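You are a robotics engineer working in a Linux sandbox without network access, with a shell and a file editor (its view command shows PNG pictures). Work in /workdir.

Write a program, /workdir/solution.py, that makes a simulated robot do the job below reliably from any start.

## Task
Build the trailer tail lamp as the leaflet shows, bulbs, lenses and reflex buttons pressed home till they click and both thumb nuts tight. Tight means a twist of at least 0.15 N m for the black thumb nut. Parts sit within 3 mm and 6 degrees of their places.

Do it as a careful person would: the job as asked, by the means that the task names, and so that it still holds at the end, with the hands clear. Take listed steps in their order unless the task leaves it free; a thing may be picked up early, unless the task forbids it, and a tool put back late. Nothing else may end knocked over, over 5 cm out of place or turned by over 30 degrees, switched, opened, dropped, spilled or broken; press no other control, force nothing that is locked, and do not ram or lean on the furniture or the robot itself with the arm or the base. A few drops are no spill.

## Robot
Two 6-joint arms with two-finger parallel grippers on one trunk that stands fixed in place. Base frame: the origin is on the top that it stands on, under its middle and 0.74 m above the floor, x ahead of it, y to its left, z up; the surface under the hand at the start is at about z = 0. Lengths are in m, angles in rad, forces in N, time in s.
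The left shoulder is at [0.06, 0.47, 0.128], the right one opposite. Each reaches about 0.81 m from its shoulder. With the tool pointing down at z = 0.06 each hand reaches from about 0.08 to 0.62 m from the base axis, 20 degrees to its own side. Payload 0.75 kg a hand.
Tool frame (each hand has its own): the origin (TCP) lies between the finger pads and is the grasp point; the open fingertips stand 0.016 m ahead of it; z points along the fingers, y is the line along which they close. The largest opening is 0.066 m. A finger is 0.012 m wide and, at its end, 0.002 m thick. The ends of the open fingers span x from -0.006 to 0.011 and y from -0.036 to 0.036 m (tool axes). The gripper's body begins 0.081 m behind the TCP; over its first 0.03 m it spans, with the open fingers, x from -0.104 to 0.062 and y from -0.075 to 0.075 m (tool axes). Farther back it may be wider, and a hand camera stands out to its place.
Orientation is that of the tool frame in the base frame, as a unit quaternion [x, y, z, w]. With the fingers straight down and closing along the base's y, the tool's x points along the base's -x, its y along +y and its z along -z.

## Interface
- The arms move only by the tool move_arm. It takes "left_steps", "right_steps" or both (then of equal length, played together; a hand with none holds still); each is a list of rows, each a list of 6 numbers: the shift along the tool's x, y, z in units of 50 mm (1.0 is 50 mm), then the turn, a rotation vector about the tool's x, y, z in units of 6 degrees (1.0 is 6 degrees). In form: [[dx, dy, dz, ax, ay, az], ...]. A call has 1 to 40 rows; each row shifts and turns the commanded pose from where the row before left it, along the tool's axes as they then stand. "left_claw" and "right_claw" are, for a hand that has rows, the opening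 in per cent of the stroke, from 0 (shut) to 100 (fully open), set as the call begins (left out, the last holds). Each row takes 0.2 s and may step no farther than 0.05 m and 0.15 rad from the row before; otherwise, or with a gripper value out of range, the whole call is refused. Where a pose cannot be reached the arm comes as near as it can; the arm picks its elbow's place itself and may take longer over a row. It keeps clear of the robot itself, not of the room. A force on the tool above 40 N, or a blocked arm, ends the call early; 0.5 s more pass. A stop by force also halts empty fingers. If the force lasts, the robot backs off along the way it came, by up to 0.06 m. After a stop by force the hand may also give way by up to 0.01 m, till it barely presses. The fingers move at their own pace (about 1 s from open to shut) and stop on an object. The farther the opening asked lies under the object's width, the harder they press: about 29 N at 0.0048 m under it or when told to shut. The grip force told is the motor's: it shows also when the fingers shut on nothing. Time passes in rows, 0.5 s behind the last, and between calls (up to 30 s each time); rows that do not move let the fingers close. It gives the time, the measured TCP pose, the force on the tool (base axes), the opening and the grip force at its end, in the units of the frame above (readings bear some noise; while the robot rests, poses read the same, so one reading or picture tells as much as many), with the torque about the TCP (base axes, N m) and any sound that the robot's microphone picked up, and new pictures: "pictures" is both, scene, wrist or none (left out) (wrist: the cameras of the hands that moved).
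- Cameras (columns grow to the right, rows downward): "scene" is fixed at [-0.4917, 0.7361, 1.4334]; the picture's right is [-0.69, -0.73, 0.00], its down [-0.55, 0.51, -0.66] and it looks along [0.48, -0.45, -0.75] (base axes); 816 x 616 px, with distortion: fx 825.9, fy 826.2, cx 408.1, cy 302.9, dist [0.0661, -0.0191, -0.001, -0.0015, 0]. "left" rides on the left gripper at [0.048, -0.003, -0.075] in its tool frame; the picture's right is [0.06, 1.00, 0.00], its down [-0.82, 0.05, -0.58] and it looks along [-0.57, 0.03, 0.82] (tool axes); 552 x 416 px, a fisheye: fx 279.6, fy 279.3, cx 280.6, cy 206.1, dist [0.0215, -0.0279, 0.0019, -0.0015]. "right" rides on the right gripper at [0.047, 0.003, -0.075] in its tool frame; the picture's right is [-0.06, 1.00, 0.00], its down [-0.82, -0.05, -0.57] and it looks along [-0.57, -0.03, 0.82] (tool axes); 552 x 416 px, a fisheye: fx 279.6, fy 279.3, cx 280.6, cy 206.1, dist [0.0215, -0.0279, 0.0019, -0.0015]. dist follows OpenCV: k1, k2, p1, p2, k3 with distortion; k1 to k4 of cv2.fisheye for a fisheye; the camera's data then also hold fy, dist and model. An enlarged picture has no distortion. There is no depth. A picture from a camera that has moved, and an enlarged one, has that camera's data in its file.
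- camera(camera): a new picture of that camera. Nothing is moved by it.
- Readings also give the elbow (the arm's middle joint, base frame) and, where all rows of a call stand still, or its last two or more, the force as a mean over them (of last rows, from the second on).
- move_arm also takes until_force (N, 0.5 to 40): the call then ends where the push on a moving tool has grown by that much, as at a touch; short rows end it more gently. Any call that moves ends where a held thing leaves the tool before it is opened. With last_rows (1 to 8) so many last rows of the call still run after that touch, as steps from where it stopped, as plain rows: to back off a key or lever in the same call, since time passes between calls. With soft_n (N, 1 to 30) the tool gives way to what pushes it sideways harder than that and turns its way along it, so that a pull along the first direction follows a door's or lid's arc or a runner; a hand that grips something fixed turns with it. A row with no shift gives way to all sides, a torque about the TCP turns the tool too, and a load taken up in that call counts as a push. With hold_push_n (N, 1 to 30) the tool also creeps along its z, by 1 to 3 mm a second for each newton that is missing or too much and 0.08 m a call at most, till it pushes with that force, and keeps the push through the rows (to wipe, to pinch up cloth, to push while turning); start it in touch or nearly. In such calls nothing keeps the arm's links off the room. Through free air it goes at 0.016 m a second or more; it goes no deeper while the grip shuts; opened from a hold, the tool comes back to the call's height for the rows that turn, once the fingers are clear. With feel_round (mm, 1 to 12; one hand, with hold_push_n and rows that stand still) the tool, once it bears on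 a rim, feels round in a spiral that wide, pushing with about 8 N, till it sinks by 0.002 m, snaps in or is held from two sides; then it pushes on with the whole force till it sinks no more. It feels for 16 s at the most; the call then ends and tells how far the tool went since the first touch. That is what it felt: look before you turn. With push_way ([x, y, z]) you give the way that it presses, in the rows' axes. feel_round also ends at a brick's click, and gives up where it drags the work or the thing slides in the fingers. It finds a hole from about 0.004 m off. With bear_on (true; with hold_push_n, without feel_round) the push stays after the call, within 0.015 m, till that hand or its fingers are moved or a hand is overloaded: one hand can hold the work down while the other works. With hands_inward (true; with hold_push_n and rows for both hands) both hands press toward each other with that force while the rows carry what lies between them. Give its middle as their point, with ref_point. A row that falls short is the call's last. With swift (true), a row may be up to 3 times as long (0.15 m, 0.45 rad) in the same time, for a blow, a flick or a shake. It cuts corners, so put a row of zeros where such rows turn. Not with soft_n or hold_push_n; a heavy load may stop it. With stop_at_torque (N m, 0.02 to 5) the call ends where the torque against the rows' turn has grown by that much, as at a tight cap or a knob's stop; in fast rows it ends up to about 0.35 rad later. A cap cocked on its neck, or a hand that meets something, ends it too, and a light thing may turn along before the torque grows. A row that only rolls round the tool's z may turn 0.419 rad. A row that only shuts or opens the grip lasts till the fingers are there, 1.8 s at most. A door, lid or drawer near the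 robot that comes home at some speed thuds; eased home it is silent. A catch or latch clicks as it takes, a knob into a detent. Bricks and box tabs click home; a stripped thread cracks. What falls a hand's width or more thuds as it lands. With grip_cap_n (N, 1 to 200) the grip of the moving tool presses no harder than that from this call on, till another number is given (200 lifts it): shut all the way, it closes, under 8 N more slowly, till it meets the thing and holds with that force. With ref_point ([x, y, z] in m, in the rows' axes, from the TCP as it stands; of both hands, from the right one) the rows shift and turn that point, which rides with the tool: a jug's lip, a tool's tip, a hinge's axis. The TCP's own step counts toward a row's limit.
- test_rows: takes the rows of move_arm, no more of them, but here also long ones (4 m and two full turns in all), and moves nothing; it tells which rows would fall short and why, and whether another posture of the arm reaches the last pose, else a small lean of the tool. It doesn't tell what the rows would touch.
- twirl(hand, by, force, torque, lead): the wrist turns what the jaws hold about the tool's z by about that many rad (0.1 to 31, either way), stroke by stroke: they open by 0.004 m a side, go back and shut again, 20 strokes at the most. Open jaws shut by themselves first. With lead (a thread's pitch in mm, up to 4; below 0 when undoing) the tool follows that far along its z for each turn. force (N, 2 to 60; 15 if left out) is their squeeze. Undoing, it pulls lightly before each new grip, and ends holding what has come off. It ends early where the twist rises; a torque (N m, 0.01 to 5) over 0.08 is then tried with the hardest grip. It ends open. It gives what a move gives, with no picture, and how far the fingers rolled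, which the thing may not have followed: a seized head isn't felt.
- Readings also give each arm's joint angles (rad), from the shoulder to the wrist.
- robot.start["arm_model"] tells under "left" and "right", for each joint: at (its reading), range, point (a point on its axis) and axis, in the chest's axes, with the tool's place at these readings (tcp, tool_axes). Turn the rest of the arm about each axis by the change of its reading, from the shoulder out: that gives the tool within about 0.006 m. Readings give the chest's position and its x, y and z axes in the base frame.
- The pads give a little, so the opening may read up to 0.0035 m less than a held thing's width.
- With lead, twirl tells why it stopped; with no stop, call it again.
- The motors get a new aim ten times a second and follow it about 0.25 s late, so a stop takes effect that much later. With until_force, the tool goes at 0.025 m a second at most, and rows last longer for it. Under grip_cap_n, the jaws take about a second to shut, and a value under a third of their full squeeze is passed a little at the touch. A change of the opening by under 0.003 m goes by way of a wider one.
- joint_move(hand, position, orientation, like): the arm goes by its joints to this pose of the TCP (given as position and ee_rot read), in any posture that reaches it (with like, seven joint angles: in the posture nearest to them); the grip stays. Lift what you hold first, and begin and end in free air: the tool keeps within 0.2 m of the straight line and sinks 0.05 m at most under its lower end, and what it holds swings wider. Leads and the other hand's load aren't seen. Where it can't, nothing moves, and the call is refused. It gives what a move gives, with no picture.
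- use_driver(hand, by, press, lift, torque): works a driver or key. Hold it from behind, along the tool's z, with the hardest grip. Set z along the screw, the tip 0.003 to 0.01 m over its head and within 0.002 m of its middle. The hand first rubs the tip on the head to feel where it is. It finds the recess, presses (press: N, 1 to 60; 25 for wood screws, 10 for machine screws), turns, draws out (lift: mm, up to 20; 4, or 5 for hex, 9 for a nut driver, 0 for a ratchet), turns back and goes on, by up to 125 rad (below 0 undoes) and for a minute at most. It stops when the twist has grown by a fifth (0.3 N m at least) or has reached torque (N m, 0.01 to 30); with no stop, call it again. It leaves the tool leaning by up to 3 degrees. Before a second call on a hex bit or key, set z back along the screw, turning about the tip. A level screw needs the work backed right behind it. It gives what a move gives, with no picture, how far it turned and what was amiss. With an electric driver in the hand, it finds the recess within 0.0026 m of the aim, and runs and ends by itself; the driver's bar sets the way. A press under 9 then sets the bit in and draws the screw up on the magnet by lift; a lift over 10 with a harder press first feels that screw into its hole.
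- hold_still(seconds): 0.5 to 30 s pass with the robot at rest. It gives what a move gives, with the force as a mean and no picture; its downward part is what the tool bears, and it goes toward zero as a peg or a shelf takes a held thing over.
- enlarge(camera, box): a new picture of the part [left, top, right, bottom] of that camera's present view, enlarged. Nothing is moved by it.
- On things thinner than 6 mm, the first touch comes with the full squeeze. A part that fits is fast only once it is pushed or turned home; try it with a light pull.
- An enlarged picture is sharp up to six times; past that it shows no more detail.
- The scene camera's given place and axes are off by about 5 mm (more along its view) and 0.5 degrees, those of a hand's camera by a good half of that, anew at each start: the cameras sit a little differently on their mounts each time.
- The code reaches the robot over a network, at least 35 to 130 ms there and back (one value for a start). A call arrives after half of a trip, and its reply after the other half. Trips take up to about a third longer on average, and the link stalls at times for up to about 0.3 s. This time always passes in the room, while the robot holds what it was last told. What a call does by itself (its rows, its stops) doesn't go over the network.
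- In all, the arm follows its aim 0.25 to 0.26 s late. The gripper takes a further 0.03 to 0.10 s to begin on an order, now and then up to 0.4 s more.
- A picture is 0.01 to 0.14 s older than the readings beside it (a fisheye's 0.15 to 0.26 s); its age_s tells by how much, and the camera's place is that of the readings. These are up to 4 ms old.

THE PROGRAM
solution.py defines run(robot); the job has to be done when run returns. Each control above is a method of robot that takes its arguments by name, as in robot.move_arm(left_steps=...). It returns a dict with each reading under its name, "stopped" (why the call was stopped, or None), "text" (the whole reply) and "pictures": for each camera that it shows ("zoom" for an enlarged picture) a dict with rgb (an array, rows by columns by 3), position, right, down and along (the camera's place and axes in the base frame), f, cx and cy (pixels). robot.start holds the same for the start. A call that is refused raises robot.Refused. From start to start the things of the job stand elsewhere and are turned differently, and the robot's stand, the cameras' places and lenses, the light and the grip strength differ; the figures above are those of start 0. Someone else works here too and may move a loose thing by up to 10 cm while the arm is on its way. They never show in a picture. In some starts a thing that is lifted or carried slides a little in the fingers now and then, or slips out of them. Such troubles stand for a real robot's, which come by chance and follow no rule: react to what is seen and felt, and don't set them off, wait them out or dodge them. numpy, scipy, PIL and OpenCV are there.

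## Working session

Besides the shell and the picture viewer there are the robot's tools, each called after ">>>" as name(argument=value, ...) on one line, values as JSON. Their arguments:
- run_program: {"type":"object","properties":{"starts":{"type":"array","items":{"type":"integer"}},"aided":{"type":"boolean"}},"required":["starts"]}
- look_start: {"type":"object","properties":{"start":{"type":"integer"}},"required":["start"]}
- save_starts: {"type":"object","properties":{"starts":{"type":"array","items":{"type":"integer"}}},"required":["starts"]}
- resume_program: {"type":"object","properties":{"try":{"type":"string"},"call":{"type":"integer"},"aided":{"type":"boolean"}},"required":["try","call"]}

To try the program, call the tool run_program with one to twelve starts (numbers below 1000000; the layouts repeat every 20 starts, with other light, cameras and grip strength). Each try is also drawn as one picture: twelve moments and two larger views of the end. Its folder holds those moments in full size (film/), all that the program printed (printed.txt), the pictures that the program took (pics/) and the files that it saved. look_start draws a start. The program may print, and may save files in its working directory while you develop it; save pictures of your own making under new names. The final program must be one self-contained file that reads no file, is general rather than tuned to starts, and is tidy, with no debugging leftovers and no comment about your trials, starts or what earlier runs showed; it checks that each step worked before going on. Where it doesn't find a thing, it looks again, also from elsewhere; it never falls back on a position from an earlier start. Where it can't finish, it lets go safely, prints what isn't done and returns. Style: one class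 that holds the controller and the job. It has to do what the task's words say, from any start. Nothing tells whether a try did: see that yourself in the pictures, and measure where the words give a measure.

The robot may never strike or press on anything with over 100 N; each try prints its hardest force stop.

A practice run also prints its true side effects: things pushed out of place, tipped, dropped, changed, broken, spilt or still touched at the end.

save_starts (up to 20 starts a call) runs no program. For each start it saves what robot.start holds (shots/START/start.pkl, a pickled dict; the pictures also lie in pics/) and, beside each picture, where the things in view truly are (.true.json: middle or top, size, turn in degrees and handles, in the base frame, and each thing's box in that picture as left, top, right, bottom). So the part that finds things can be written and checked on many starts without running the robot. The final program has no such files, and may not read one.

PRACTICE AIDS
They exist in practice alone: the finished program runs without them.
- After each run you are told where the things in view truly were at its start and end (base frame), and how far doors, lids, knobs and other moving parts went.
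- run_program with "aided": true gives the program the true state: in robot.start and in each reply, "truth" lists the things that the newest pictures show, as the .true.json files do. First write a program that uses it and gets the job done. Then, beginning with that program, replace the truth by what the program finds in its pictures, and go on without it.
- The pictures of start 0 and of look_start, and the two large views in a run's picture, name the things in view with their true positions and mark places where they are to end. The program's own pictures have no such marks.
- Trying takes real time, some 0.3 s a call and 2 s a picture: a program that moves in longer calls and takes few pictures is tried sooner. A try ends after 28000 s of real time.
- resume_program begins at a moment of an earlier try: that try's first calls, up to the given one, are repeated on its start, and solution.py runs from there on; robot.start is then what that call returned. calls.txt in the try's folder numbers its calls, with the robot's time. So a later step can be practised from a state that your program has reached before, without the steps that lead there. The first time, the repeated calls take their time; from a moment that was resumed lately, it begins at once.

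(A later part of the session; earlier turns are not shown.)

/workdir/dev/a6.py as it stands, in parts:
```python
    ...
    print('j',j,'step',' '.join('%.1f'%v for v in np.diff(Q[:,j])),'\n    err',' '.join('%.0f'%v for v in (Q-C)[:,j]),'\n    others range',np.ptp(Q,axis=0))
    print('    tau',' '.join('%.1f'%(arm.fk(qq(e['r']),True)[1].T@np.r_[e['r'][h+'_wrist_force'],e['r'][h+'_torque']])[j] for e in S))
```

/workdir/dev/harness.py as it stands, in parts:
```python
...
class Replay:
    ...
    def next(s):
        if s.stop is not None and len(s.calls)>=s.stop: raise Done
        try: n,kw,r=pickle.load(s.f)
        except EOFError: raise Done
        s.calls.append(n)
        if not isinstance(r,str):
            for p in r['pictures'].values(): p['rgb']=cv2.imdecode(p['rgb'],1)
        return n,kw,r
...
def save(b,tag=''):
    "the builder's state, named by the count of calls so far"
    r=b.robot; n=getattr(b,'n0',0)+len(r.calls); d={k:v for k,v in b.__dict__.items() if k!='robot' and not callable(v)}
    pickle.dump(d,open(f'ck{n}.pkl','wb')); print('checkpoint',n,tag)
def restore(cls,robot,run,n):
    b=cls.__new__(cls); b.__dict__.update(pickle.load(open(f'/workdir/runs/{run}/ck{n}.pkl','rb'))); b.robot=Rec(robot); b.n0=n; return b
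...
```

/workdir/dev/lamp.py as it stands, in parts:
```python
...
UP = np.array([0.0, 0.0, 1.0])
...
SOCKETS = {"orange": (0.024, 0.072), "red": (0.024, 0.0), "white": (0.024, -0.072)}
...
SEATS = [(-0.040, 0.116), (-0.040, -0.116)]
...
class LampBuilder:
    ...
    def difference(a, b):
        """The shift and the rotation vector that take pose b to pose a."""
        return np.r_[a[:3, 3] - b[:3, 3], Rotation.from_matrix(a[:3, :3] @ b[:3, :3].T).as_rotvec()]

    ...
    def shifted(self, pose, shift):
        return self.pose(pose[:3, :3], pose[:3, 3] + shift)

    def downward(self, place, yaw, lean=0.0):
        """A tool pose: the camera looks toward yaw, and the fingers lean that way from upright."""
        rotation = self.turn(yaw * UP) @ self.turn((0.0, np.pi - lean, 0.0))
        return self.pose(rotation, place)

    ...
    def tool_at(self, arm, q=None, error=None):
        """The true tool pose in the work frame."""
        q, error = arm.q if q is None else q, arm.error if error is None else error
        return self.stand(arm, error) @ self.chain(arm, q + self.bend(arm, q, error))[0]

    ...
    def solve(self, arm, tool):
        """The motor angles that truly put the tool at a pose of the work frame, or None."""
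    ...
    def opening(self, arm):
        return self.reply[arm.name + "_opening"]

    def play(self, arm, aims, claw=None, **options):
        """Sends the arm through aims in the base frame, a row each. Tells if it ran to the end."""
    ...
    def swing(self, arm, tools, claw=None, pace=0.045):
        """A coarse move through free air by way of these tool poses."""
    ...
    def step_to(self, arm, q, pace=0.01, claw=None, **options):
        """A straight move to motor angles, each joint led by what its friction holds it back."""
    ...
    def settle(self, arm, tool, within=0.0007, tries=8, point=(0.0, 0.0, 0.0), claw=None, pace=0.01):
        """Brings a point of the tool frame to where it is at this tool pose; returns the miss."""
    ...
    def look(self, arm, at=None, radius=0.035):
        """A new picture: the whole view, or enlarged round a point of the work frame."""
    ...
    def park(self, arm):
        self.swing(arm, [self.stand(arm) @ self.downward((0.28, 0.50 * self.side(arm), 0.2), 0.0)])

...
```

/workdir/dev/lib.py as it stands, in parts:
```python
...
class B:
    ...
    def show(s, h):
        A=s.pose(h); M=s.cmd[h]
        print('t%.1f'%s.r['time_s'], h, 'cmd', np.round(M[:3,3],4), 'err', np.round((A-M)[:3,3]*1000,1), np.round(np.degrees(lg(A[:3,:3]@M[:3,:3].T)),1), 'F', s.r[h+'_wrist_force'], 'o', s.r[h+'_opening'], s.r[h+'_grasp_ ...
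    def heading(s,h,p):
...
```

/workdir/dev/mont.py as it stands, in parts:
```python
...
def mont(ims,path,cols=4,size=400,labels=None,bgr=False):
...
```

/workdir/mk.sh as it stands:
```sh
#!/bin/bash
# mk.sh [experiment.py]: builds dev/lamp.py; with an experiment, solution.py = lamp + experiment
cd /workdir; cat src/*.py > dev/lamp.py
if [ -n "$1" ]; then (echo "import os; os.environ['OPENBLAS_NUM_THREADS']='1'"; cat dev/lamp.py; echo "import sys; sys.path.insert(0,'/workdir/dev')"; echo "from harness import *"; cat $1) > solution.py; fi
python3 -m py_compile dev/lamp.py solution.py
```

```bash
cd /workdir; head -75 runs/010_start5/printed.txt; ls runs/010_start5; tail -5 runs/010_start5/calls.txt | cut -c1-300
```

```text
checkpoint 53 
hover [-0.    0.08  0.1 ]
    [ 0.09 -0.45 -1.87] [ 1.82  2.48  2.67 -3.25 -5.76  4.05]
    [-0.54  1.19 -2.28] [-2.04  2.86  3.53  3.82  1.69 -2.95]
    [-0.31  0.55 -1.63] [ 2.22  2.88  1.24 -5.07  1.47  2.05]
    [-0.33 -0.79 -0.24] [ 1.34  2.72 -3.29  0.55  1.9   0.05]
    [ 0.76 -1.11  0.22] [-0.82  1.88 -3.58  1.48 -1.91 -0.95]
down
    [ 1.35  0.43 -0.92] [-0.75  5.43 -5.09 -5.46  5.01  2.12]
    [ 0.33  0.22 -1.99] [-1.07  6.02 -2.29  0.4   2.6  -7.88]
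    [ 0.27  0.37 -2.43] [-1.12  2.9   4.04  0.39 -5.39 -2.88]
    [0.31 0.52 0.67] [-1.36 -3.45  2.97  0.28 -2.46  4.12]
    [0.12 0.51 1.4 ] [-1.03 -0.87 -3.53  0.42  7.09  2.12]
hover [-0.1   0.24  0.1 ]
    [-0.3   0.66  1.62] [ 1.35 -8.81  2.1  -2.42  0.35  2.84]
    [-0.07  0.86 -1.19] [-0.09  1.96  2.46 -2.02  0.03  2.84]
    [0.39 0.02 3.56] [  0.71 -14.05  -0.07  -2.86  -0.94   2.84]
    [-0.58 -0.69  0.87] [-0.24 -3.44  0.01  4.88 -1.32 -1.16]
    [-0.57 -0.6   0.46] [-0.37 -1.85  0.03  4.79 -1.02 -1.16]
down
    [ 0.87  0.61 -1.12] [-0.95  4.86 -0.36 -4.55  0.17  2.98]
    [-0.   -0.1   1.08] [ 0.09 -5.38  1.02  0.15 -1.41  0.98]
    [-0.36 -0.33 -0.26] [-1.16  0.12  0.86  4.3  -1.85 -2.02]
    [-0.53  0.   -0.34] [-0.29  0.41  0.87  2.9  -0.04 -2.02]
    [-0.35  0.09 -0.34] [-0.82  0.45  0.83  2.53 -0.09 -2.02]
hover [-0.01  0.22  0.1 ]
    [ 0.88 -1.17 -0.16] [ 0.92  4.78 -4.99 -0.72  0.24  4.74]
    [-0.73  0.55 -2.22] [-0.41  4.63  2.51  1.55  0.66 -8.26]
    [ 0.05  0.84 -0.84] [-4.05  1.15  1.68  3.75  0.37 -8.26]
    [ 0.54  0.4  -0.13] [-3.3   0.5  -0.12  2.17 -0.23 -1.26]
    [ 0.78  0.27 -0.04] [-1.71  0.49 -0.4  -1.05 -1.09  4.74]
down
    [-0.88 -0.5   0.28] [ 4.86 -1.21  0.41 -3.28  0.67  5.84]
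    [-0.1   0.12 -0.56] [ 1.58  1.34  0.44 -2.89 -0.13  0.84]
hover [0.04 0.24 0.1 ]
    [ 0.43 -0.01  0.62] [-1.48 -2.13  0.41  1.37 -2.32 -5.97]
    [-0.26  0.47 -0.63] [-1.4   1.03  0.98  1.42  0.99  0.03]
    [-0.35  0.56 -0.41] [-1.43  1.35 -0.19  1.41  3.37 -1.97]
    [ 0.15  0.39 -0.16] [ 0.33  0.9  -0.54 -2.72  1.37  0.03]
    [ 0.06 -1.27  0.03] [-0.4   0.36 -0.52  5.89 -3.33 -3.97]
down
    [0.22 0.73 0.48] [-3.58  0.77 -2.73  2.84  5.7   0.02]
    [ 0.63  0.87 -0.3 ] [-2.51  1.1  -0.3  -1.14  0.51  1.02]
    [-1.21 -0.2  -0.71] [ 4.11  0.71  1.68 -2.82  1.35  1.02]
    [1.33 0.37 0.83] [-2.58  0.56 -3.74 -1.16  1.81  1.02]
    [ 0.69 -0.32 -0.25] [-0.01  0.34  0.51 -0.89 -4.58  1.02]
hover [0.03 0.01 0.1 ]
    [-0.05  0.67 -2.49] [ 0.27  5.   -0.32 -2.16  3.31  2.37]
    [ 0.16  0.46 -2.  ] [ 0.15  4.99 -1.95 -2.2   3.66 -3.63]
    [-0.16 -0.72 -1.61] [-0.06  4.68 -2.69  2.71  0.15  2.37]
    [ 0.84  0.49 -2.52] [-0.19  4.82  0.09 -4.34 -0.14 -3.63]
    [ 0.06  0.44 -2.51] [-0.35  4.36  0.84 -0.4   0.8  -1.63]
down
    [-0.21  0.35 -1.79] [ 0.09 -0.21  6.37 -0.19 -5.56  5.54]
    [ 0.08  1.01 -2.42] [-0.89  5.51 -1.43 -0.55  5.14 -1.46]
    [ 0.29  0.62 -2.14] [-1.    5.08 -1.62 -0.22  3.19 -1.46]
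    [ 0.38  0.73 -1.92] [-1.22  4.38 -1.14 -0.3   2.96 -1.46]
    [ 1.05 -0.91  2.79] [-0.82 -4.29 -1.87 -0.15 -3.86 -1.46]
[[  4.33   7.52  10.2    4.67  -1.68   4.83]
 [ -4.03 -34.39  -5.79  -3.18  -6.66  -0.74]]
hover [-0.07 -0.26  0.1 ]
    [ 1.14 -0.36  1.23] [-1.44 -2.27 -2.14 -3.88  1.43 -2.52]
    [-0.08  0.89 -0.73] [ 0.63  0.27  2.33  2.16 -6.97 -2.52]
    [0.64 0.04 0.26] [ 0.74  1.18 -2.08 -3.77  1.18  8.48]
    [0.34 0.33 0.34] [ 0.85  1.05 -2.26 -1.69  1.15 -0.52]
    [-0.53 -0.47 -0.38] [ 1.43  0.09  1.28 -1.3   1.48 -2.52]
down
    [ 0.33 -0.92  1.66] [-4.28 -5.34 -0.7   2.15  4.63 -2.55]
    [-0.07 -0.44 -0.62] [-2.47  1.79  0.45  2.67  1.    1.45]
    [-0.59  0.1   0.11] [ 4.25 -0.12 -0.26 -3.52  1.79 -2.55]
    [0.98 1.69 0.34] [ -0.87  -1.68   0.5    2.42 -10.29  -3.55]
    [0.57 0.35 0.1 ] [-3.06 -0.86  0.51  3.3  -3.79 -3.55]
hover [-0.06 -0.13  0.1 ]
    [ 0.27 -1.34 -1.64] [-1.13  3.52  0.81 -2.11  4.13  0.41]
    [-0.33 -0.73 -1.75] [-0.07  3.57  1.13 -0.09  2.33  0.41]
calls.pkl
calls.txt
ck53.pkl
film
film.png
pics
printed.txt
solution.py
152 181.3 s move_arm
153 182.2 s move_arm
154 183.0 s move_arm
155 184.0 s move_arm
156 186.7 s move_arm
```

```bash
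cd /workdir; cat > exp/common.py <<'E'
def rep(b,arm,tag,T=None):
    r=b.reply; now=b.tool_at(arm); t=r['text']
    snd=[l for l in t.split('\n') if 'sound' in l.lower() or 'click' in l.lower()]
    print(tag,(b.difference(now,T)[:3] if T is not None else now[:3,3])*1000,'F',np.array(r[arm.name+'_wrist_force']),'op',r[arm.name+'_opening'],r[arm.name+'_grasp_force'],r['stopped'],snd)
def pick(b,arm,xy,foot,tip,width,yaw=0.0,lean=0.0):
    T=b.downward((xy[0],xy[1],foot+tip+0.016),yaw,lean)
    b.swing(arm,[b.shifted(T,0.09*UP)],min(100,(width+0.016)/0.00066))
    b.look(arm,np.r_[xy,foot+0.015],0.045)
    b.settle(arm,b.shifted(T,0.04*UP),0.001,3); b.look(arm,np.r_[xy,foot+0.015],0.04); b.settle(arm,T,0.001,3); rep(b,arm,'at',T)
    b.play(arm,[arm.aim]*5,0); rep(b,arm,'shut',T); G=b.tool_at(arm)
    b.step_to(arm,b.solve(arm,b.shifted(T,0.09*UP)),0.02); rep(b,arm,'up')
    return G[2,3]-foot
E
cat exp/common.py > exp/e3.py; cat >> exp/e3.py <<'E'
def put(b,arm,xy,z,h,start,yaw=0.0,deep=0.008):
    T=b.downward((xy[0],xy[1],z+h),yaw)
    b.swing(arm,[b.shifted(T,0.06*UP)])
    b.settle(arm,b.shifted(T,(start+0.004)*UP),0.0006,5); rep(b,arm,'hover',T)
    b.look(arm,b.tool_at(arm)[:3,3]-0.018*UP,0.04)
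    for d in np.arange(start,-deep,-0.003):
        b.step_to(arm,b.solve(arm,b.shifted(T,d*UP)),0.003); rep(b,arm,'  d %.0f'%(d*1000),T)
        if b.reply['stopped']: break
    b.look(arm,b.tool_at(arm)[:3,3]-0.018*UP,0.04)
    print(b.reply['text'])
    now=b.tool_at(arm); b.step_to(arm,arm.q); b.play(arm,[arm.aim]*4,min(100,(b.opening(arm)+0.012)/0.00066)); rep(b,arm,'open',T)
    b.step_to(arm,b.solve(arm,b.shifted(T,0.07*UP)),0.02,claw=None); b.play(arm,[arm.aim]*2,100); b.look(arm,np.r_[xy,z+0.01],0.04)
def run(robot):
    b=restore(LampBuilder,robot,'010_start5',53); L,R=b.arms; H=np.array([0.3,0.015])
    h=pick(b,L,np.array([0.346,0.296])-H,0.009,0.0105,0.036); put(b,L,SOCKETS['red'],0.033,h,0.016)
    h=pick(b,L,np.array([0.277,0.253])-H,0.009,0.021,0.019); put(b,L,SOCKETS['red'],0.035,h,0.015,deep=0.022)
    h=pick(b,L,np.array([0.255,0.371])-H,0.009,0.0085,0.034); put(b,L,SEATS[0],0.0165,h,0.009,deep=0.022)
    b.park(L)
    h=pick(b,R,np.array([0.19,-0.215])-H,0.009,0.018,0.048); put(b,R,SOCKETS['red'],0.033,h,0.042,deep=0.022)
    b.park(R); save(b)
E
./mk.sh exp/e3.py
```

```text
(no output)
```

>>> resume_program(try="010_start5", call=53)

```text
start 5: the program ran to its end; ended at 250 s after 144 calls; force stops 0; side effects: none; picture: runs/011_start5/film.png
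truly, at the start (base frame, m): silver reflector bowl middle [0.346, 0.296, 0.019], turned -8.0 degrees; silver reflector bowl middle [0.151, 0.272, 0.019], turned -150.0 degrees; silver reflector bowl middle [0.43, 0.196, 0.019], turned -5.0 degrees; lamp bezel middle [0.175, 0.015, 0.023], turned -90.0 degrees; orange bulb middle [0.277, 0.253, 0.028], turned -72.0 degrees; amber lens middle [0.19, -0.215, 0.031], turned -177.0 degrees; red bulb middle [0.145, 0.212, 0.028], turned -95.0 degrees; red lens middle [0.264, -0.23, 0.031], turned 76.0 degrees; white bulb middle [0.365, 0.41, 0.028], turned -23.0 degrees; frosted white lens middle [0.234, -0.319, 0.031], turned -175.0 degrees; black thumb nut middle [0.098, -0.078, 0.009], turned 38.0 degrees; red reflex button middle [0.255, 0.371, 0.019], turned -26.0 degrees; black thumb nut middle [0.427, -0.102, 0.017], turned -179.0 degrees; red reflex button middle [0.423, 0.424, 0.01], turned -79.0 degrees; tail lamp housing middle [0.3, 0.015, 0.032], turned -90.0 degrees; tail lamp job board middle [0.275, 0.015, 0.011], turned -90.0 degrees
truly, at the end (base frame, m): silver reflector bowl middle [0.325, 0.015, 0.043], turned -7.0 degrees; silver reflector bowl middle [0.151, 0.272, 0.019], turned -150.0 degrees; silver reflector bowl middle [0.43, 0.196, 0.019], turned -5.0 degrees; lamp bezel middle [0.175, 0.015, 0.023], turned -90.0 degrees; orange bulb middle [0.189, 0.287, 0.028], turned -61.0 degrees; amber lens middle [0.325, 0.015, 0.055], turned -176.0 degrees; red bulb middle [0.145, 0.212, 0.028], turned -95.0 degrees; red lens middle [0.264, -0.23, 0.031], turned 76.0 degrees; white bulb middle [0.365, 0.41, 0.028], turned -23.0 degrees; frosted white lens middle [0.234, -0.319, 0.031], turned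 -175.0 degrees; black thumb nut middle [0.098, -0.078, 0.009], turned 38.0 degrees; red reflex button middle [0.26, 0.131, 0.028], turned -32.0 degrees; black thumb nut middle [0.427, -0.102, 0.017], turned -179.0 degrees; red reflex button middle [0.423, 0.424, 0.01], turned -79.0 degrees
33.28] F [ 0.3  0.7 -4.1] op 0.0468 20.0 None []
hover [-0.27  0.88 46.1 ] F [ 1.7  2.5 -3.9] op 0.0468 19.6 None []
  d 42 [-0.74  0.36 41.19] F [ 8.3 15.4  0.8] op 0.0468 20.1 None []
  d 39 [ 0.44  0.22 33.64] F [0.7 0.8 3.3] op 0.0468 19.6 None []
  d 36 [-1.93 -0.29 33.63] F [ 1.6  3.  -5.3] op 0.0468 19.7 None []
  d 33 [-0.73  1.38 32.57] F [ 6.1 11.2  0.2] op 0.0468 19.5 None []
  d 30 [-0.07 -0.35 20.28] F [ -7.6 -12.9  -2.3] op 0.0468 19.7 None []
  d 27 [-0.58  1.07 27.  ] F [ 8.4 15.8  1.2] op 0.0468 19.4 None []
  d 24 [ 0.32  0.2  17.91] F [1.3 1.8 3.4] op 0.0468 19.1 None []
  d 21 [-1.27  1.02 21.6 ] F [ 2.3  3.3 -4.3] op 0.0468 19.8 None []
  d 18 [-0.76  0.53 16.29] F [3.  6.9 2. ] op 0.0468 20.1 None []
  d 15 [-1.09 -0.23  9.71] F [-4.3 -8.5 -0.8] op 0.0468 19.9 None []
  d 12 [ 0.22  2.25 15.38] F [-0.4 -1.  -4.9] op 0.0468 19.8 None []
  d 9 [-0.81  0.62  5.47] F [3.7 4.  1.6] op 0.0468 20.0 None []
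  d 6 [-0.88  0.92  8.06] F [-4.  -7.9 -3.5] op 0.0468 19.1 None []
  d 3 [-0.15  0.38  0.87] F [-3.2 -3.9  5.4] op 0.0468 19.8 None []
  d -0 [-0.44  0.26  0.86] F [-0.6 -1.2  1.4] op 0.0468 19.8 None []
  d -3 [-0.35  0.19  0.54] F [-3.3 -7.4 11.6] op 0.0468 20.1 None []
  d -6 [-0.35  0.19  0.54] F [-6.2 -9.8 11.9] op 0.0468 19.1 None []
  d -9 [-0.14  0.69 -2.69] F [ 2.7  2.8 19.7] op 0.0472 19.4 None []
  d -12 [ 0.02  0.65 -4.48] F [ 1.4  1.  21.2] op 0.0472 20.2 None []
  d -15 [-0.07  0.8  -5.61] F [-0.8  0.  19.8] op 0.0472 19.6 None []
  d -18 [-0.18  0.95 -9.02] F [ 1.3  0.7 19.8] op 0.0472 20.2 None []
  d -21 [-0.08  0.95 -9.11] F [ -8.4 -15.9  15.2] op 0.0468 19.9 None []
time_s: 238.5
left_position: [0.284, 0.505, 0.1976]
left_ee_rot: [-0.004, 1.0, 0.004, 0.017]
left_wrist_force: [1.9, -0.3, -0.4]
left_torque: [0.0, 0.0, 0.0]
left_opening: 0.066
left_grasp_force: 0.0
left_joint angles: [-0.152, -0.457, 0.0, 2.117, -0.003, 1.449, -0.145]
left_elbow: [-0.0181, 0.4579, 0.4231]
right_position: [0.3213, 0.018, 0.0553]
right_ee_rot: [0.012, 1.0, 0.024, -0.003]
right_wrist_force: [-8.4, -15.9, 15.2]
right_torque: [-0.12, -0.14, -0.07]
right_opening: 0.0468
right_grasp_force: 19.9
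right_joint angles: [1.07, 0.759, 0.0, 0.977, 0.03, 1.365, 1.087]
right_elbow: [0.1801, -0.2509, 0.3047]
right joints allow a turn about the tool's z of: [1.92, -4.014]
chest position: [-0.0001, 0.0, 0.1281]
chest axes: [[1.0, 0.0, 0.0002], [0.0, 1.0, 0.0], [-0.0002, 0.0, 1.0]]
open [-0.19  1.23 -9.03] F [2.2 3.4 1.4] op 0.0588 0.1 None []
checkpoint 197
```

```bash
cd /workdir; grep -v '^left_\|^right\|^chest\|^time_s\|^left ' runs/011_start5/printed.txt | head -75; python3 - <<'E'
import sys; sys.path.insert(0,'dev')
from harness import *; from mont import mont
R=Replay('runs/011_start5'); ims=[]
try:
  while 1:
    n,k,r=R.next()
    if n=='enlarge': ims.append(r['pictures']['zoom']['rgb'])
    if 'click' in r['text'] or 'sound' in r['text']: print(len(R.calls),[l for l in r['text'].split('\n') if 'click' in l or 'sound' in l], r.keys())
except Done: pass
mont(ims,'pics/m.png',5,400,range(99))
E
```

```text
at [-0.2   0.02  0.62] F [ 2.1 -1.7  4. ] op 0.052 0.1 None []
shut [-0.2   0.03 -0.83] F [-1.5 -0.6  4.1] op 0.0352 20.0 None []
up [ 43.91 282.3  123.38] F [-1.   0.3 -4.2] op 0.0352 20.0 None []
hover [ 0.11 -0.18 18.13] F [ 5.  -7.9 -1.4] op 0.0352 20.1 None []
  d 16 [ 0.22 -0.27 16.22] F [  7.3 -13.1   0.6] op 0.0352 19.9 None []
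  d 13 [-1.02 -0.12 11.99] F [ 3.8 -8.8  2.8] op 0.0352 20.6 None []
  d 10 [-1.06 -0.28  7.6 ] F [-2.9  3.3  0.2] op 0.0352 19.4 None []
  d 7 [-0.78 -0.07  6.89] F [ 3.5 -7.8  2.3] op 0.0352 19.8 None []
  d 4 [-1.13 -0.29  1.52] F [ 0.3 -1.1  6.7] op 0.0352 20.0 None []
  d 1 [-0.83 -0.21  1.68] F [-0.7 -2.6 -3.9] op 0.0352 19.9 None []
  d -2 [-0.69 -0.5   1.31] F [-0.4 -4.2 14. ] op 0.0352 19.7 None []
  d -5 [-0.6  -0.5   1.22] F [-4.6  6.2 11.6] op 0.0352 20.2 None []
open [-0.39 -0.39  1.43] F [-0.4  1.2 -0.8] op 0.0472 0.1 None []
at [-0.2  -0.64  0.23] F [ 0.9 -1.3  3.7] op 0.0352 0.0 None []
shut [-0.78 -0.33 -1.27] F [ 1.8 -1.   2.5] op 0.0 15.7 None []
up [-22.18 239.21 140.71] F [-0.4  0.6 -5.2] op 0.0 16.1 None []
hover [-0.12 -0.3  18.69] F [-0.3  2.5 -4.6] op 0.0 15.6 None []
  d 15 [ 0.01 -0.58 14.63] F [ 4.9 -7.8  1.4] op 0.0 16.0 None []
  d 12 [-0.86  0.86 11.8 ] F [-2.   2.5  2.1] op 0.0 15.2 None []
  d 9 [-0.43  0.19  7.19] F [ 1.8 -4.   3.9] op 0.0 15.2 None []
  d 6 [0.   0.04 5.35] F [ 1.9 -3.   3.6] op 0.0 15.9 None []
  d 3 [ 0.04 -0.28  2.54] F [ 1.7 -3.5  3.9] op 0.0 15.8 None []
  d 0 [ 0.07 -0.57 -0.75] F [ 1.2 -2.1  3. ] op 0.0 15.7 None []
  d -3 [ 0.18 -0.39 -2.04] F [ 3.2 -5.7  1.4] op 0.0 15.1 None []
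  d -6 [ 0.43 -0.52 -6.58] F [ 1.1 -3.4 11.4] op 0.0 15.7 None []
  d -9 [ 0.43 -0.52 -6.58] F [ 2.4 -3.1 13.5] op 0.0 16.0 None []
  d -12 [ 0.42 -0.59 -6.59] F [ 2.4 -3.4 16.5] op 0.0 16.0 None []
  d -15 [ 0.44 -0.62 -6.61] F [ 2.2 -2.8 18.7] op 0.0 15.9 None []
  d -18 [ 0.44 -0.61 -6.63] F [ 0.2 -1.3 19.1] op 0.0 16.1 None []
  d -21 [ 0.35 -0.61 -6.66] F [-1.3  0.7 22. ] op 0.0 16.2 None []
open [ 0.54 -0.52 -6.16] F [-0.2  0.  -0.4] op 0.012 0.1 None []
at [ 2.4  -1.2   4.98] F [-0.3  0.7 -5.6] op 0.05 0.1 None []
shut [ 3.24 -1.65  6.01] F [ 0.8 -0.8 -0.2] op 0.0324 20.2 None []
up [-46.24 356.08 126.69] F [-0.5 -1.  -5.6] op 0.0324 19.4 None []
hover [ 0.15 -0.13 13.03] F [-4.5  7.3 -0.9] op 0.0324 20.6 None []
  d 9 [-1.29 -1.38  8.59] F [ 1.2 -1.   6.6] op 0.0324 20.0 None []
  d 6 [ 0.95 -0.92  8.06] F [ 0.2 -2.4  5.9] op 0.0324 19.9 None []
  d 3 [ 2.99 -1.22  6.99] F [ 3.5 -1.   9.1] op 0.0324 19.9 None []
  d -0 [ 4.11 -1.81  6.05] F [ 5.1 -2.  12. ] op 0.0324 20.0 None []
  d -3 [ 5.31 -2.1   4.96] F [ 7.3 -0.3 14. ] op 0.0324 19.8 None []
  d -6 [ 5.85 -1.43  3.02] F [ 5.4  0.3 16.5] op 0.0328 19.8 None []
  d -9 [ 5.78 -1.32  1.08] F [ 4.4  1.1 18.4] op 0.0328 20.2 None []
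  d -12 [ 2.51 -1.44 -3.9 ] F [ 0.6  0.8 15.6] op 0.0328 20.4 None []
  d -15 [ 2.24 -1.55 -4.3 ] F [-0.4  4.4 22.2] op 0.0324 20.0 None []
  d -18 [ 2.14 -1.42 -5.09] F [-1.3  6.1 22.6] op 0.0324 20.4 None []
  d -21 [ 2.57 -1.53 -7.23] F [-0.4  6.1 23.4] op 0.0328 20.1 None []
open [ 2.82 -1.28 -7.28] F [ 0.2 -1.7 -2.2] op 0.0444 0.0 None []
at [ 0.29  0.32 -0.88] F [ 0.5 -0.5  4. ] op 0.066 0.1 None []
shut [-0.94  0.51 -1.19] F [-2.  -1.6  6.8] op 0.0468 20.5 None []
up [-110.58 -229.57  133.28] F [ 0.3  0.7 -4.1] op 0.0468 20.0 None []
hover [-0.27  0.88 46.1 ] F [ 1.7  2.5 -3.9] op 0.0468 19.6 None []
  d 42 [-0.74  0.36 41.19] F [ 8.3 15.4  0.8] op 0.0468 20.1 None []
  d 39 [ 0.44  0.22 33.64] F [0.7 0.8 3.3] op 0.0468 19.6 None []
  d 36 [-1.93 -0.29 33.63] F [ 1.6  3.  -5.3] op 0.0468 19.7 None []
  d 33 [-0.73  1.38 32.57] F [ 6.1 11.2  0.2] op 0.0468 19.5 None []
  d 30 [-0.07 -0.35 20.28] F [ -7.6 -12.9  -2.3] op 0.0468 19.7 None []
  d 27 [-0.58  1.07 27.  ] F [ 8.4 15.8  1.2] op 0.0468 19.4 None []
  d 24 [ 0.32  0.2  17.91] F [1.3 1.8 3.4] op 0.0468 19.1 None []
  d 21 [-1.27  1.02 21.6 ] F [ 2.3  3.3 -4.3] op 0.0468 19.8 None []
  d 18 [-0.76  0.53 16.29] F [3.  6.9 2. ] op 0.0468 20.1 None []
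  d 15 [-1.09 -0.23  9.71] F [-4.3 -8.5 -0.8] op 0.0468 19.9 None []
  d 12 [ 0.22  2.25 15.38] F [-0.4 -1.  -4.9] op 0.0468 19.8 None []
  d 9 [-0.81  0.62  5.47] F [3.7 4.  1.6] op 0.0468 20.0 None []
  d 6 [-0.88  0.92  8.06] F [-4.  -7.9 -3.5] op 0.0468 19.1 None []
  d 3 [-0.15  0.38  0.87] F [-3.2 -3.9  5.4] op 0.0468 19.8 None []
  d -0 [-0.44  0.26  0.86] F [-0.6 -1.2  1.4] op 0.0468 19.8 None []
  d -3 [-0.35  0.19  0.54] F [-3.3 -7.4 11.6] op 0.0468 20.1 None []
  d -6 [-0.35  0.19  0.54] F [-6.2 -9.8 11.9] op 0.0468 19.1 None []
  d -9 [-0.14  0.69 -2.69] F [ 2.7  2.8 19.7] op 0.0472 19.4 None []
  d -12 [ 0.02  0.65 -4.48] F [ 1.4  1.  21.2] op 0.0472 20.2 None []
  d -15 [-0.07  0.8  -5.61] F [-0.8  0.  19.8] op 0.0472 19.6 None []
  d -18 [-0.18  0.95 -9.02] F [ 1.3  0.7 19.8] op 0.0472 20.2 None []
  d -21 [-0.08  0.95 -9.11] F [ -8.4 -15.9  15.2] op 0.0468 19.9 None []
open [-0.19  1.23 -9.03] F [2.2 3.4 1.4] op 0.0588 0.1 None []
checkpoint 197 
```

View /workdir/pics/m.png

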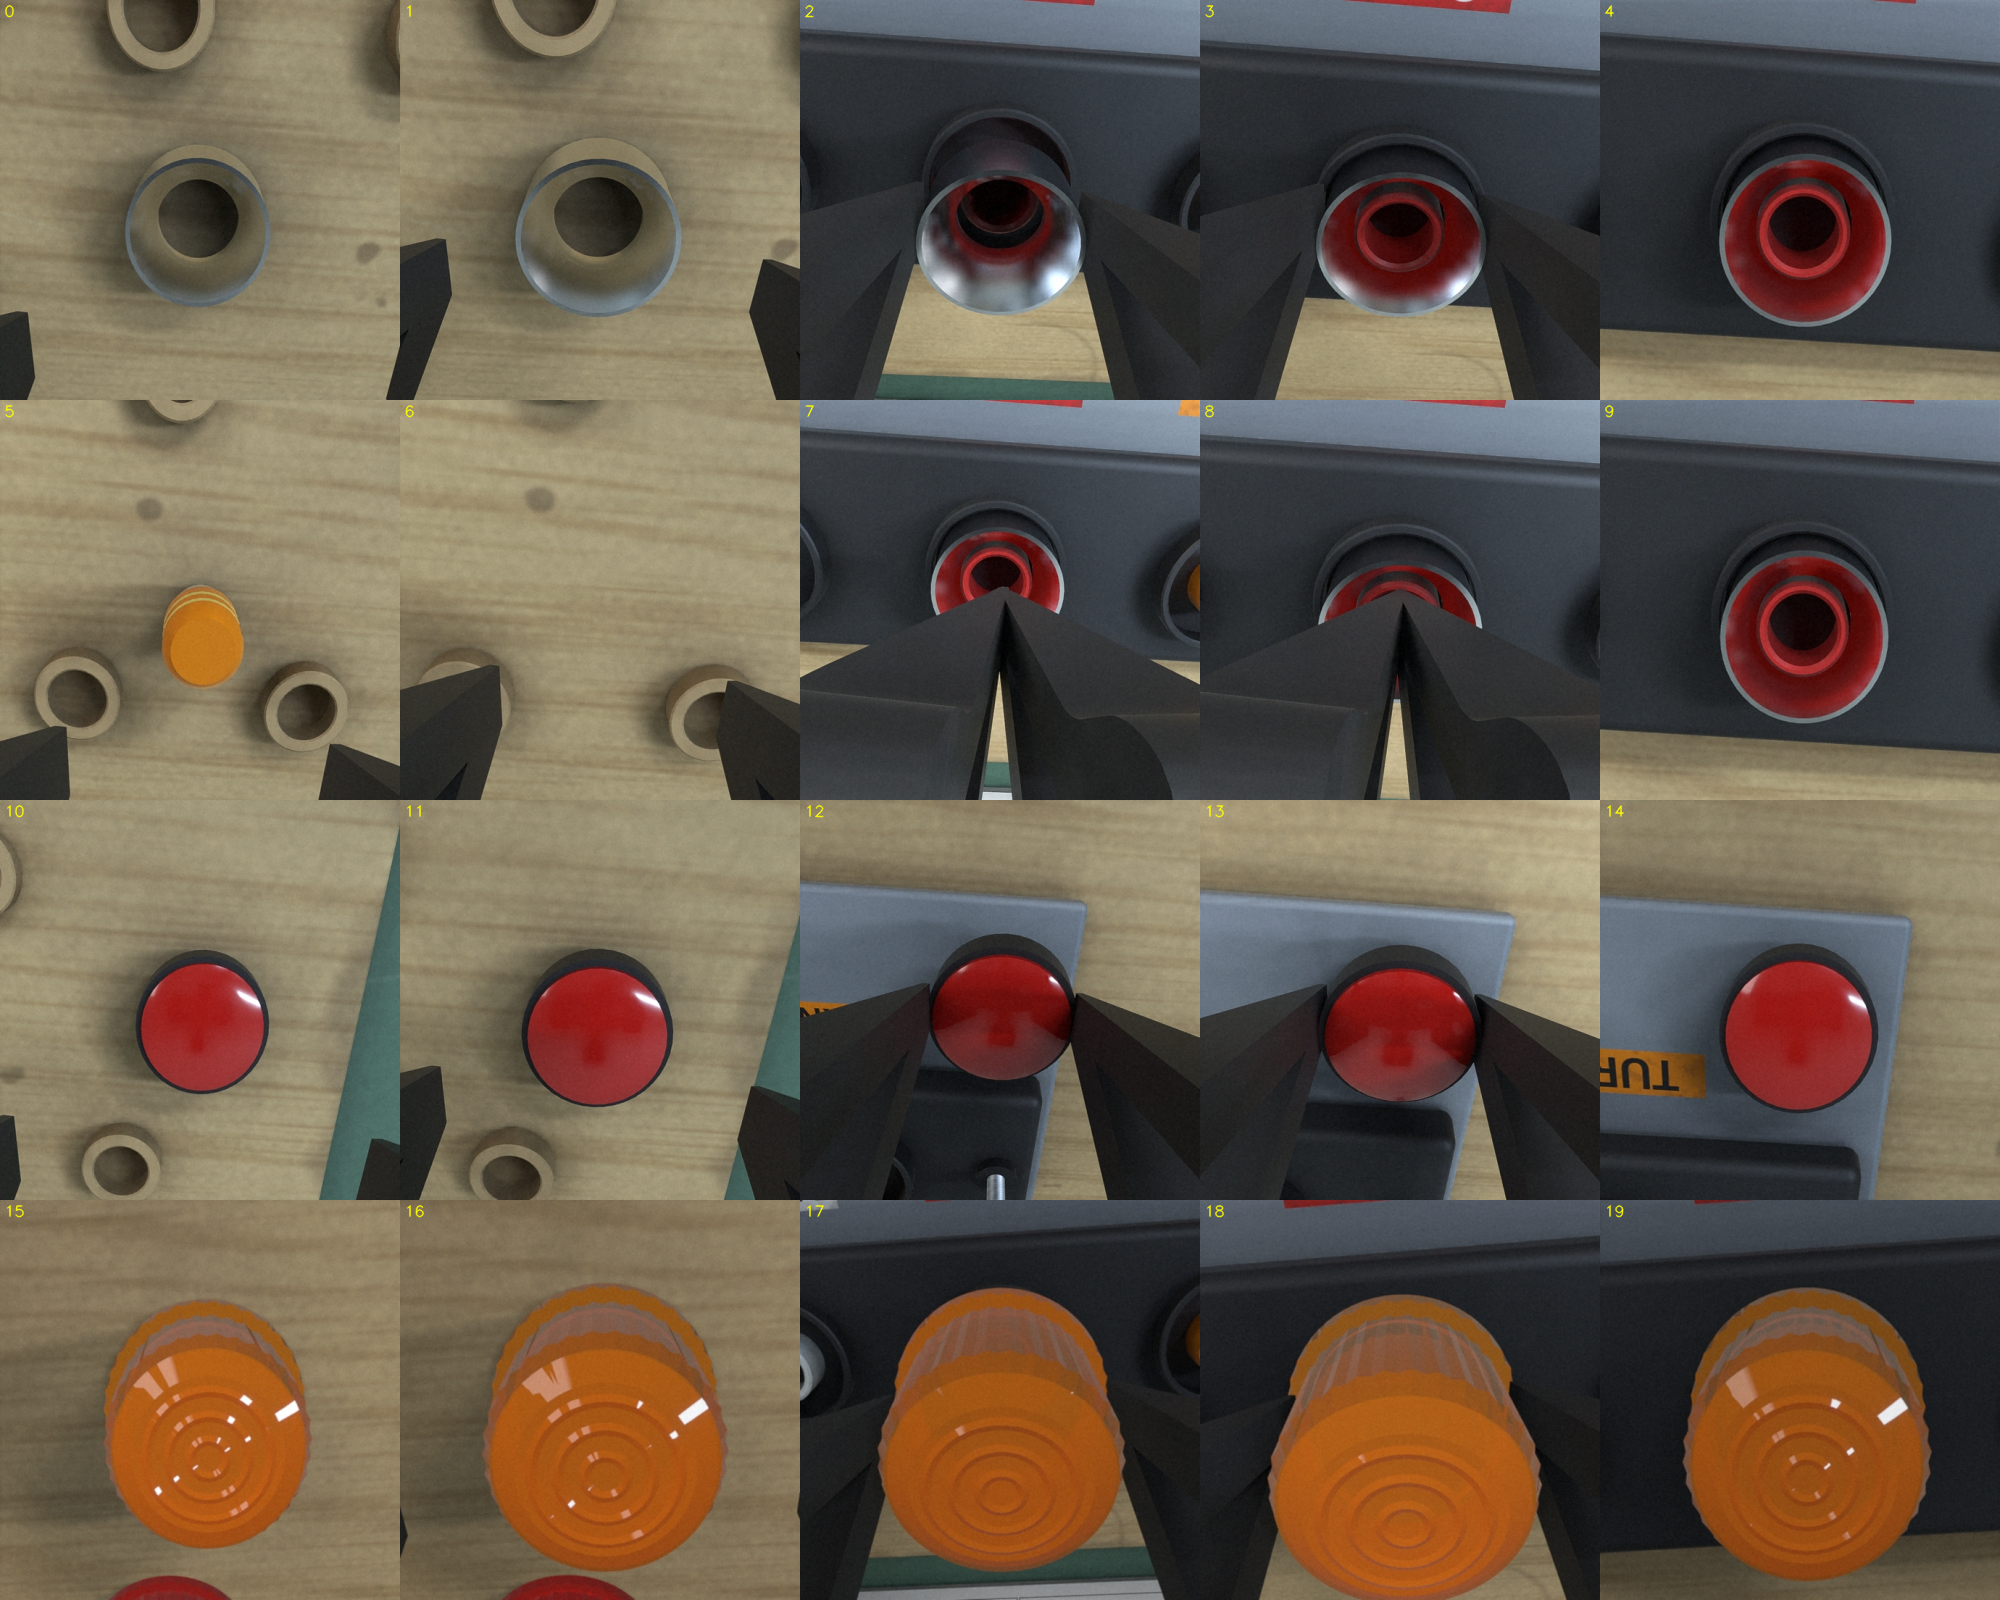

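```bash
cd /workdir; cat exp/common.py > exp/e4.py; cat >> exp/e4.py <<'E'
def press(b,arm,xy,top,claw=0,deep=0.04):
    T=b.downward((xy[0]+0.003,xy[1],top+0.016),0)
    b.swing(arm,[b.shifted(T,0.06*UP)],claw)
    b.settle(arm,b.shifted(T,0.008*UP),0.001,3); rep(b,arm,'hover',T)
    for d in np.arange(-0.004,-deep,-0.004):
        b.step_to(arm,b.solve(arm,b.shifted(T,d*UP)),0.003); rep(b,arm,'  d %.0f'%(d*1000),T)
        if b.reply['stopped'] or 'click' in b.reply['text']: print(b.reply['text'],{k:v for k,v in b.reply.items() if 'left' not in k and 'right' not in k and k!='text'}); break
    b.step_to(arm,b.solve(arm,b.shifted(T,0.06*UP)),0.02)
def put(b,arm,xy,z,h,start,yaw=0.0,deep=0.008):
    T=b.downward((xy[0],xy[1],z+h),yaw)
    b.swing(arm,[b.shifted(T,0.06*UP)])
    b.settle(arm,b.shifted(T,(start+0.005)*UP),0.0006,5); rep(b,arm,'hover',T)
    b.look(arm,b.tool_at(arm)[:3,3]-0.018*UP,0.04)
    b.step_to(arm,b.solve(arm,b.shifted(T,-deep*UP)),0.004); rep(b,arm,'  in',T)
    b.look(arm,b.tool_at(arm)[:3,3]-0.018*UP,0.04)
    now=b.tool_at(arm); b.step_to(arm,arm.q); b.play(arm,[arm.aim]*4,min(100,(b.opening(arm)+0.012)/0.00066)); rep(b,arm,'open',T)
    b.step_to(arm,b.solve(arm,b.shifted(T,0.07*UP)),0.02,claw=None); b.play(arm,[arm.aim]*2,100); b.look(arm,np.r_[xy,z+0.01],0.04)
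def run(robot):
    b=restore(LampBuilder,robot,'011_start5',197); L,R=b.arms; H=np.array([0.3,0.015])
    press(b,L,SEATS[0],0.0375); press(b,L,SOCKETS['red'],0.0765)
    h=pick(b,L,np.array([0.189,0.287])-H,0.009,0.021,0.019); put(b,L,SOCKETS['orange'],0.035,h,0.015,deep=0.006)
    press(b,L,SOCKETS['orange'],0.073)
    b.swing(L,[b.downward((0.02,0.072,0.13),0)],100); b.look(L,np.array([0.024,0.072,0.05]),0.04)
    b.park(L); save(b)
E
./mk.sh exp/e4.py
```

```text
(no output)
```

>>> resume_program(try="011_start5", call=197)

```text
start 5: the program ran to its end; ended at 329 s after 64 calls; force stops 2, the hardest at 46 N; side effects: none; picture: runs/012_start5/film.png
truly, at the start (base frame, m): silver reflector bowl middle [0.346, 0.296, 0.019], turned -8.0 degrees; silver reflector bowl middle [0.151, 0.272, 0.019], turned -150.0 degrees; silver reflector bowl middle [0.43, 0.196, 0.019], turned -5.0 degrees; lamp bezel middle [0.175, 0.015, 0.023], turned -90.0 degrees; orange bulb middle [0.277, 0.253, 0.028], turned -72.0 degrees; amber lens middle [0.19, -0.215, 0.031], turned -177.0 degrees; red bulb middle [0.145, 0.212, 0.028], turned -95.0 degrees; red lens middle [0.264, -0.23, 0.031], turned 76.0 degrees; white bulb middle [0.365, 0.41, 0.028], turned -23.0 degrees; frosted white lens middle [0.234, -0.319, 0.031], turned -175.0 degrees; black thumb nut middle [0.098, -0.078, 0.009], turned 38.0 degrees; red reflex button middle [0.255, 0.371, 0.019], turned -26.0 degrees; black thumb nut middle [0.427, -0.102, 0.017], turned -179.0 degrees; red reflex button middle [0.423, 0.424, 0.01], turned -79.0 degrees; tail lamp housing middle [0.3, 0.015, 0.032], turned -90.0 degrees; tail lamp job board middle [0.275, 0.015, 0.011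], turned -90.0 degrees
truly, at the end (base frame, m): silver reflector bowl middle [0.323, 0.017, 0.043], turned -7.0 degrees; silver reflector bowl middle [0.151, 0.272, 0.019], turned -150.0 degrees; silver reflector bowl middle [0.43, 0.196, 0.019], turned -5.0 degrees; lamp bezel middle [0.175, 0.015, 0.023], turned -90.0 degrees; orange bulb middle [0.265, 0.027, 0.027], turned 131.0 degrees; amber lens middle [0.323, 0.016, 0.055], turned -175.0 degrees; red bulb middle [0.145, 0.212, 0.028], turned -95.0 degrees; red lens middle [0.264, -0.23, 0.031], turned 76.0 degrees; white bulb middle [0.365, 0.41, 0.028], turned -23.0 degrees; frosted white lens middle [0.234, -0.319, 0.031], turned -175.0 degrees; black thumb nut middle [0.098, -0.078, 0.009], turned 37.0 degrees; red reflex button middle [0.258, 0.131, 0.028], turned -32.0 degrees; black thumb nut middle [0.427, -0.102, 0.017], turned -179.0 degrees; red reflex button middle [0.423, 0.424, 0.01], turned -79.0 degrees
ommanded pose is now the measured one []
time_s: 280.0
left_position: [0.3247, 0.0072, 0.0935]
left_ee_rot: [0.004, 0.999, -0.032, 0.028]
left_wrist_force: [-1.0, 5.1, 1.4]
left_torque: [-0.16, -0.01, 0.01]
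left_opening: 0.0004
left_grasp_force: 0.8
left_joint angles: [1.058, 0.607, 0.0, 1.122, -0.016, 1.328, 1.051]
left_elbow: [0.1679, 0.2779, 0.34]
right_position: [0.2876, -0.4941, 0.1913]
right_ee_rot: [0.004, 1.0, 0.024, 0.005]
right_wrist_force: [-1.1, 0.4, 0.9]
right_torque: [-0.02, -0.01, 0.01]
right_opening: 0.066
right_grasp_force: 0.1
right_joint angles: [-0.148, -0.426, 0.0, 2.115, 0.051, 1.45, -0.148]
right_elbow: [-0.009, -0.4601, 0.426]
left joints allow a turn about the tool's z of: [4.014, -1.92]
chest position: [-0.0001, 0.0, 0.1281]
chest axes: [[1.0, 0.0, 0.0001], [0.0, 1.0, 0.0], [-0.0001, 0.0, 1.0]]
stops so far: 2, the hardest at 46 N
stopped in row 2 (left hand): the force on the tool passed its limit at 43 N (the readings are from after the stop); the commanded pose is now the measured one {'stopped': 'stopped in row 2 (left hand): the force on the tool passed its limit at 43 N (the readings are from after the stop); the commanded pose is now the measured one', 'time_s': 280.0, 'chest position': [-0.0001, 0.0, 0.1281], 'chest axes': [[1.0, 0.0, 0.0001], [0.0, 1.0, 0.0], [-0.0001, 0.0, 1.0]], 'stops so far': '2, the hardest at 46 N', 'pictures': {}}
at [-0.56  0.49  0.15] F [ 1.4 -0.5  4.8] op 0.0352 0.1 None []
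shut [-0.98  1.04 -0.35] F [ 0.8 -0.9  9.6] op 0.0176 19.4 None []
up [-110.72  273.95  136.48] F [ 1.5  0.6 -5.6] op 0.0176 20.1 None []
hover [-0.19  0.66 19.69] F [-0.5  2.6 -4.6] op 0.0176 20.0 None []
  in [ 2.19 -3.47  8.34] F [-1.   2.1 20. ] op 0.018 19.6 None []
open [ 2.52 -3.52  8.53] F [ 1.3 -2.  -0.3] op 0.0296 0.1 None []
hover [-0.27  0.9   7.45] F [-2.2  4.9 -1.9] op 0.0 14.2 None []
  d -4 [ 0.03 -0.05 -3.01] F [ 1.9 -2.1  3.8] op 0.0 15.0 None []
  d -8 [-0.21  0.4  -7.02] F [ 2.2 -2.4  2.4] op 0.0 14.5 None []
  d -12 [ -0.16   0.29 -11.35] F [ 1.1 -1.1  3.1] op 0.0 15.0 None []
  d -16 [ -0.12  -0.28 -15.63] F [ 2.4 -2.1  3.3] op 0.0 14.8 None []
  d -20 [ -0.06  -0.01 -20.38] F [ 1.1 -2.1  2. ] op 0.0 15.1 None []
  d -24 [  0.07  -0.12 -23.46] F [ 1.  -1.5  3.1] op 0.0 15.2 None []
  d -28 [  0.24  -0.82 -27.89] F [ 1.5 -1.5  2.1] op 0.0 14.8 None []
  d -32 [  0.26  -0.53 -30.62] F [ 2.5 -2.3  5. ] op 0.0 15.0 None []
  d -36 [  1.09  -0.99 -33.37] F [ 4.1 -4.8  7.5] op 0.0 14.9 None []
checkpoint 261
```

```bash
cd /workdir; grep -v '^left_\|^right\|^chest\|^time_s\|^left ' runs/012_start5/printed.txt | head -30 | cut -c1-250; cat > dev/z.py <<'E'
import sys; sys.path.insert(0,'/workdir/dev')
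from harness import *; from mont import mont
R=Replay(sys.argv[1]); ims=[]; lab=[]; a=int(sys.argv[2]) if len(sys.argv)>2 else 0; z=int(sys.argv[3]) if len(sys.argv)>3 else 9999
try:
  while 1:
    n,k,r=R.next()
    if isinstance(r,str) or not a<=len(R.calls)<=z: continue
    for p in r['pictures'].values(): ims.append(p['rgb']); lab.append(len(R.calls))
    if 'click' in r['text'] or 'sound' in r['text']: print(len(R.calls),[l for l in r['text'].split('\n') if 'click' in l or 'sound' in l], [k for k in r if 'left' not in k and 'right' not in k])
except Done: pass
mont(ims[:30],'/workdir/pics/m.png',5 if len(ims)<=15 else 6,330 if len(ims)<=15 else 280,lab)
E
python3 dev/z.py runs/012_start5
```

```text
hover [ 1.19 -0.78  9.04] F [-3.   4.3 -3.2] op 0.0 15.7 None []
  d -4 [ 1.13 -0.99 -0.04] F [-1.7  3.6 12.9] op 0.0 16.1 None []
  d -8 [ 1.13 -0.99 -0.04] F [-0.4  3.7 21.6] op 0.0 15.7 None []
  d -12 [ 1.15 -1.11 -0.16] F [-2.5  4.1 28.6] op 0.0 15.7 None []
  d -16 [ 1.15 -1.1  -0.19] F [-3.5  6.9 36.3] op 0.0 15.6 None []
  d -20 [ 1.24 -1.17  0.3 ] F [-0.3  0.9  0.2] op 0.0 0.3 stopped in row 2 (left hand): the force on the tool passed its limit at 46 N (the readings are from after the stop); the commanded pose is now the measured one []
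stops so far: 1, the hardest at 46 N
stopped in row 2 (left hand): the force on the tool passed its limit at 46 N (the readings are from after the stop); the commanded pose is now the measured one {'stopped': 'stopped in row 2 (left hand): the force on the tool passed its limit at 46 N 
hover [ 0.96 -0.75  7.94] F [ 0.2  0.5 -3.2] op 0.0 0.0 None []
  d -4 [ 0.81 -1.16  0.57] F [ 3.  -6.4 13.7] op 0.0 0.0 None []
  d -8 [ 0.73 -1.18  0.53] F [ 3.3 -5.3 17.2] op 0.0 0.1 None []
  d -12 [ 0.74 -1.2   0.51] F [ 1.8 -5.  21.1] op 0.0 0.0 None []
  d -16 [ 0.83 -1.28  0.5 ] F [ 0.9 -3.6 22.5] op 0.0 0.4 None []
  d -20 [ 0.87 -1.53  0.44] F [-0.1 -2.  26.4] op 0.0 0.1 None []
  d -24 [ 0.87 -1.6   0.5 ] F [-0.5 -0.8 30.3] op 0.0004 0.5 None []
  d -28 [ 0.99 -1.72  0.53] F [-1.2  0.8 34. ] op 0.0004 0.3 None []
  d -32 [ 1.   -1.92  0.53] F [-2.4  3.8 37.7] op 0.0004 1.8 None []
  d -36 [ 1.   -1.63  1.01] F [-1.   5.1  1.4] op 0.0004 0.8 stopped in row 2 (left hand): the force on the tool passed its limit at 43 N (the readings are from after the stop); the commanded pose is now the measured one []
stops so far: 2, the hardest at 46 N
stopped in row 2 (left hand): the force on the tool passed its limit at 43 N (the readings are from after the stop); the commanded pose is now the measured one {'stopped': 'stopped in row 2 (left hand): the force on the tool passed its limit at 43 N 
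at [-0.56  0.49  0.15] F [ 1.4 -0.5  4.8] op 0.0352 0.1 None []
shut [-0.98  1.04 -0.35] F [ 0.8 -0.9  9.6] op 0.0176 19.4 None []
up [-110.72  273.95  136.48] F [ 1.5  0.6 -5.6] op 0.0176 20.1 None []
hover [-0.19  0.66 19.69] F [-0.5  2.6 -4.6] op 0.0176 20.0 None []
  in [ 2.19 -3.47  8.34] F [-1.   2.1 20. ] op 0.018 19.6 None []
open [ 2.52 -3.52  8.53] F [ 1.3 -2.  -0.3] op 0.0296 0.1 None []
hover [-0.27  0.9   7.45] F [-2.2  4.9 -1.9] op 0.0 14.2 None []
  d -4 [ 0.03 -0.05 -3.01] F [ 1.9 -2.1  3.8] op 0.0 15.0 None []
  d -8 [-0.21  0.4  -7.02] F [ 2.2 -2.4  2.4] op 0.0 14.5 None []
  d -12 [ -0.16   0.29 -11.35] F [ 1.1 -1.1  3.1] op 0.0 15.0 None []
```

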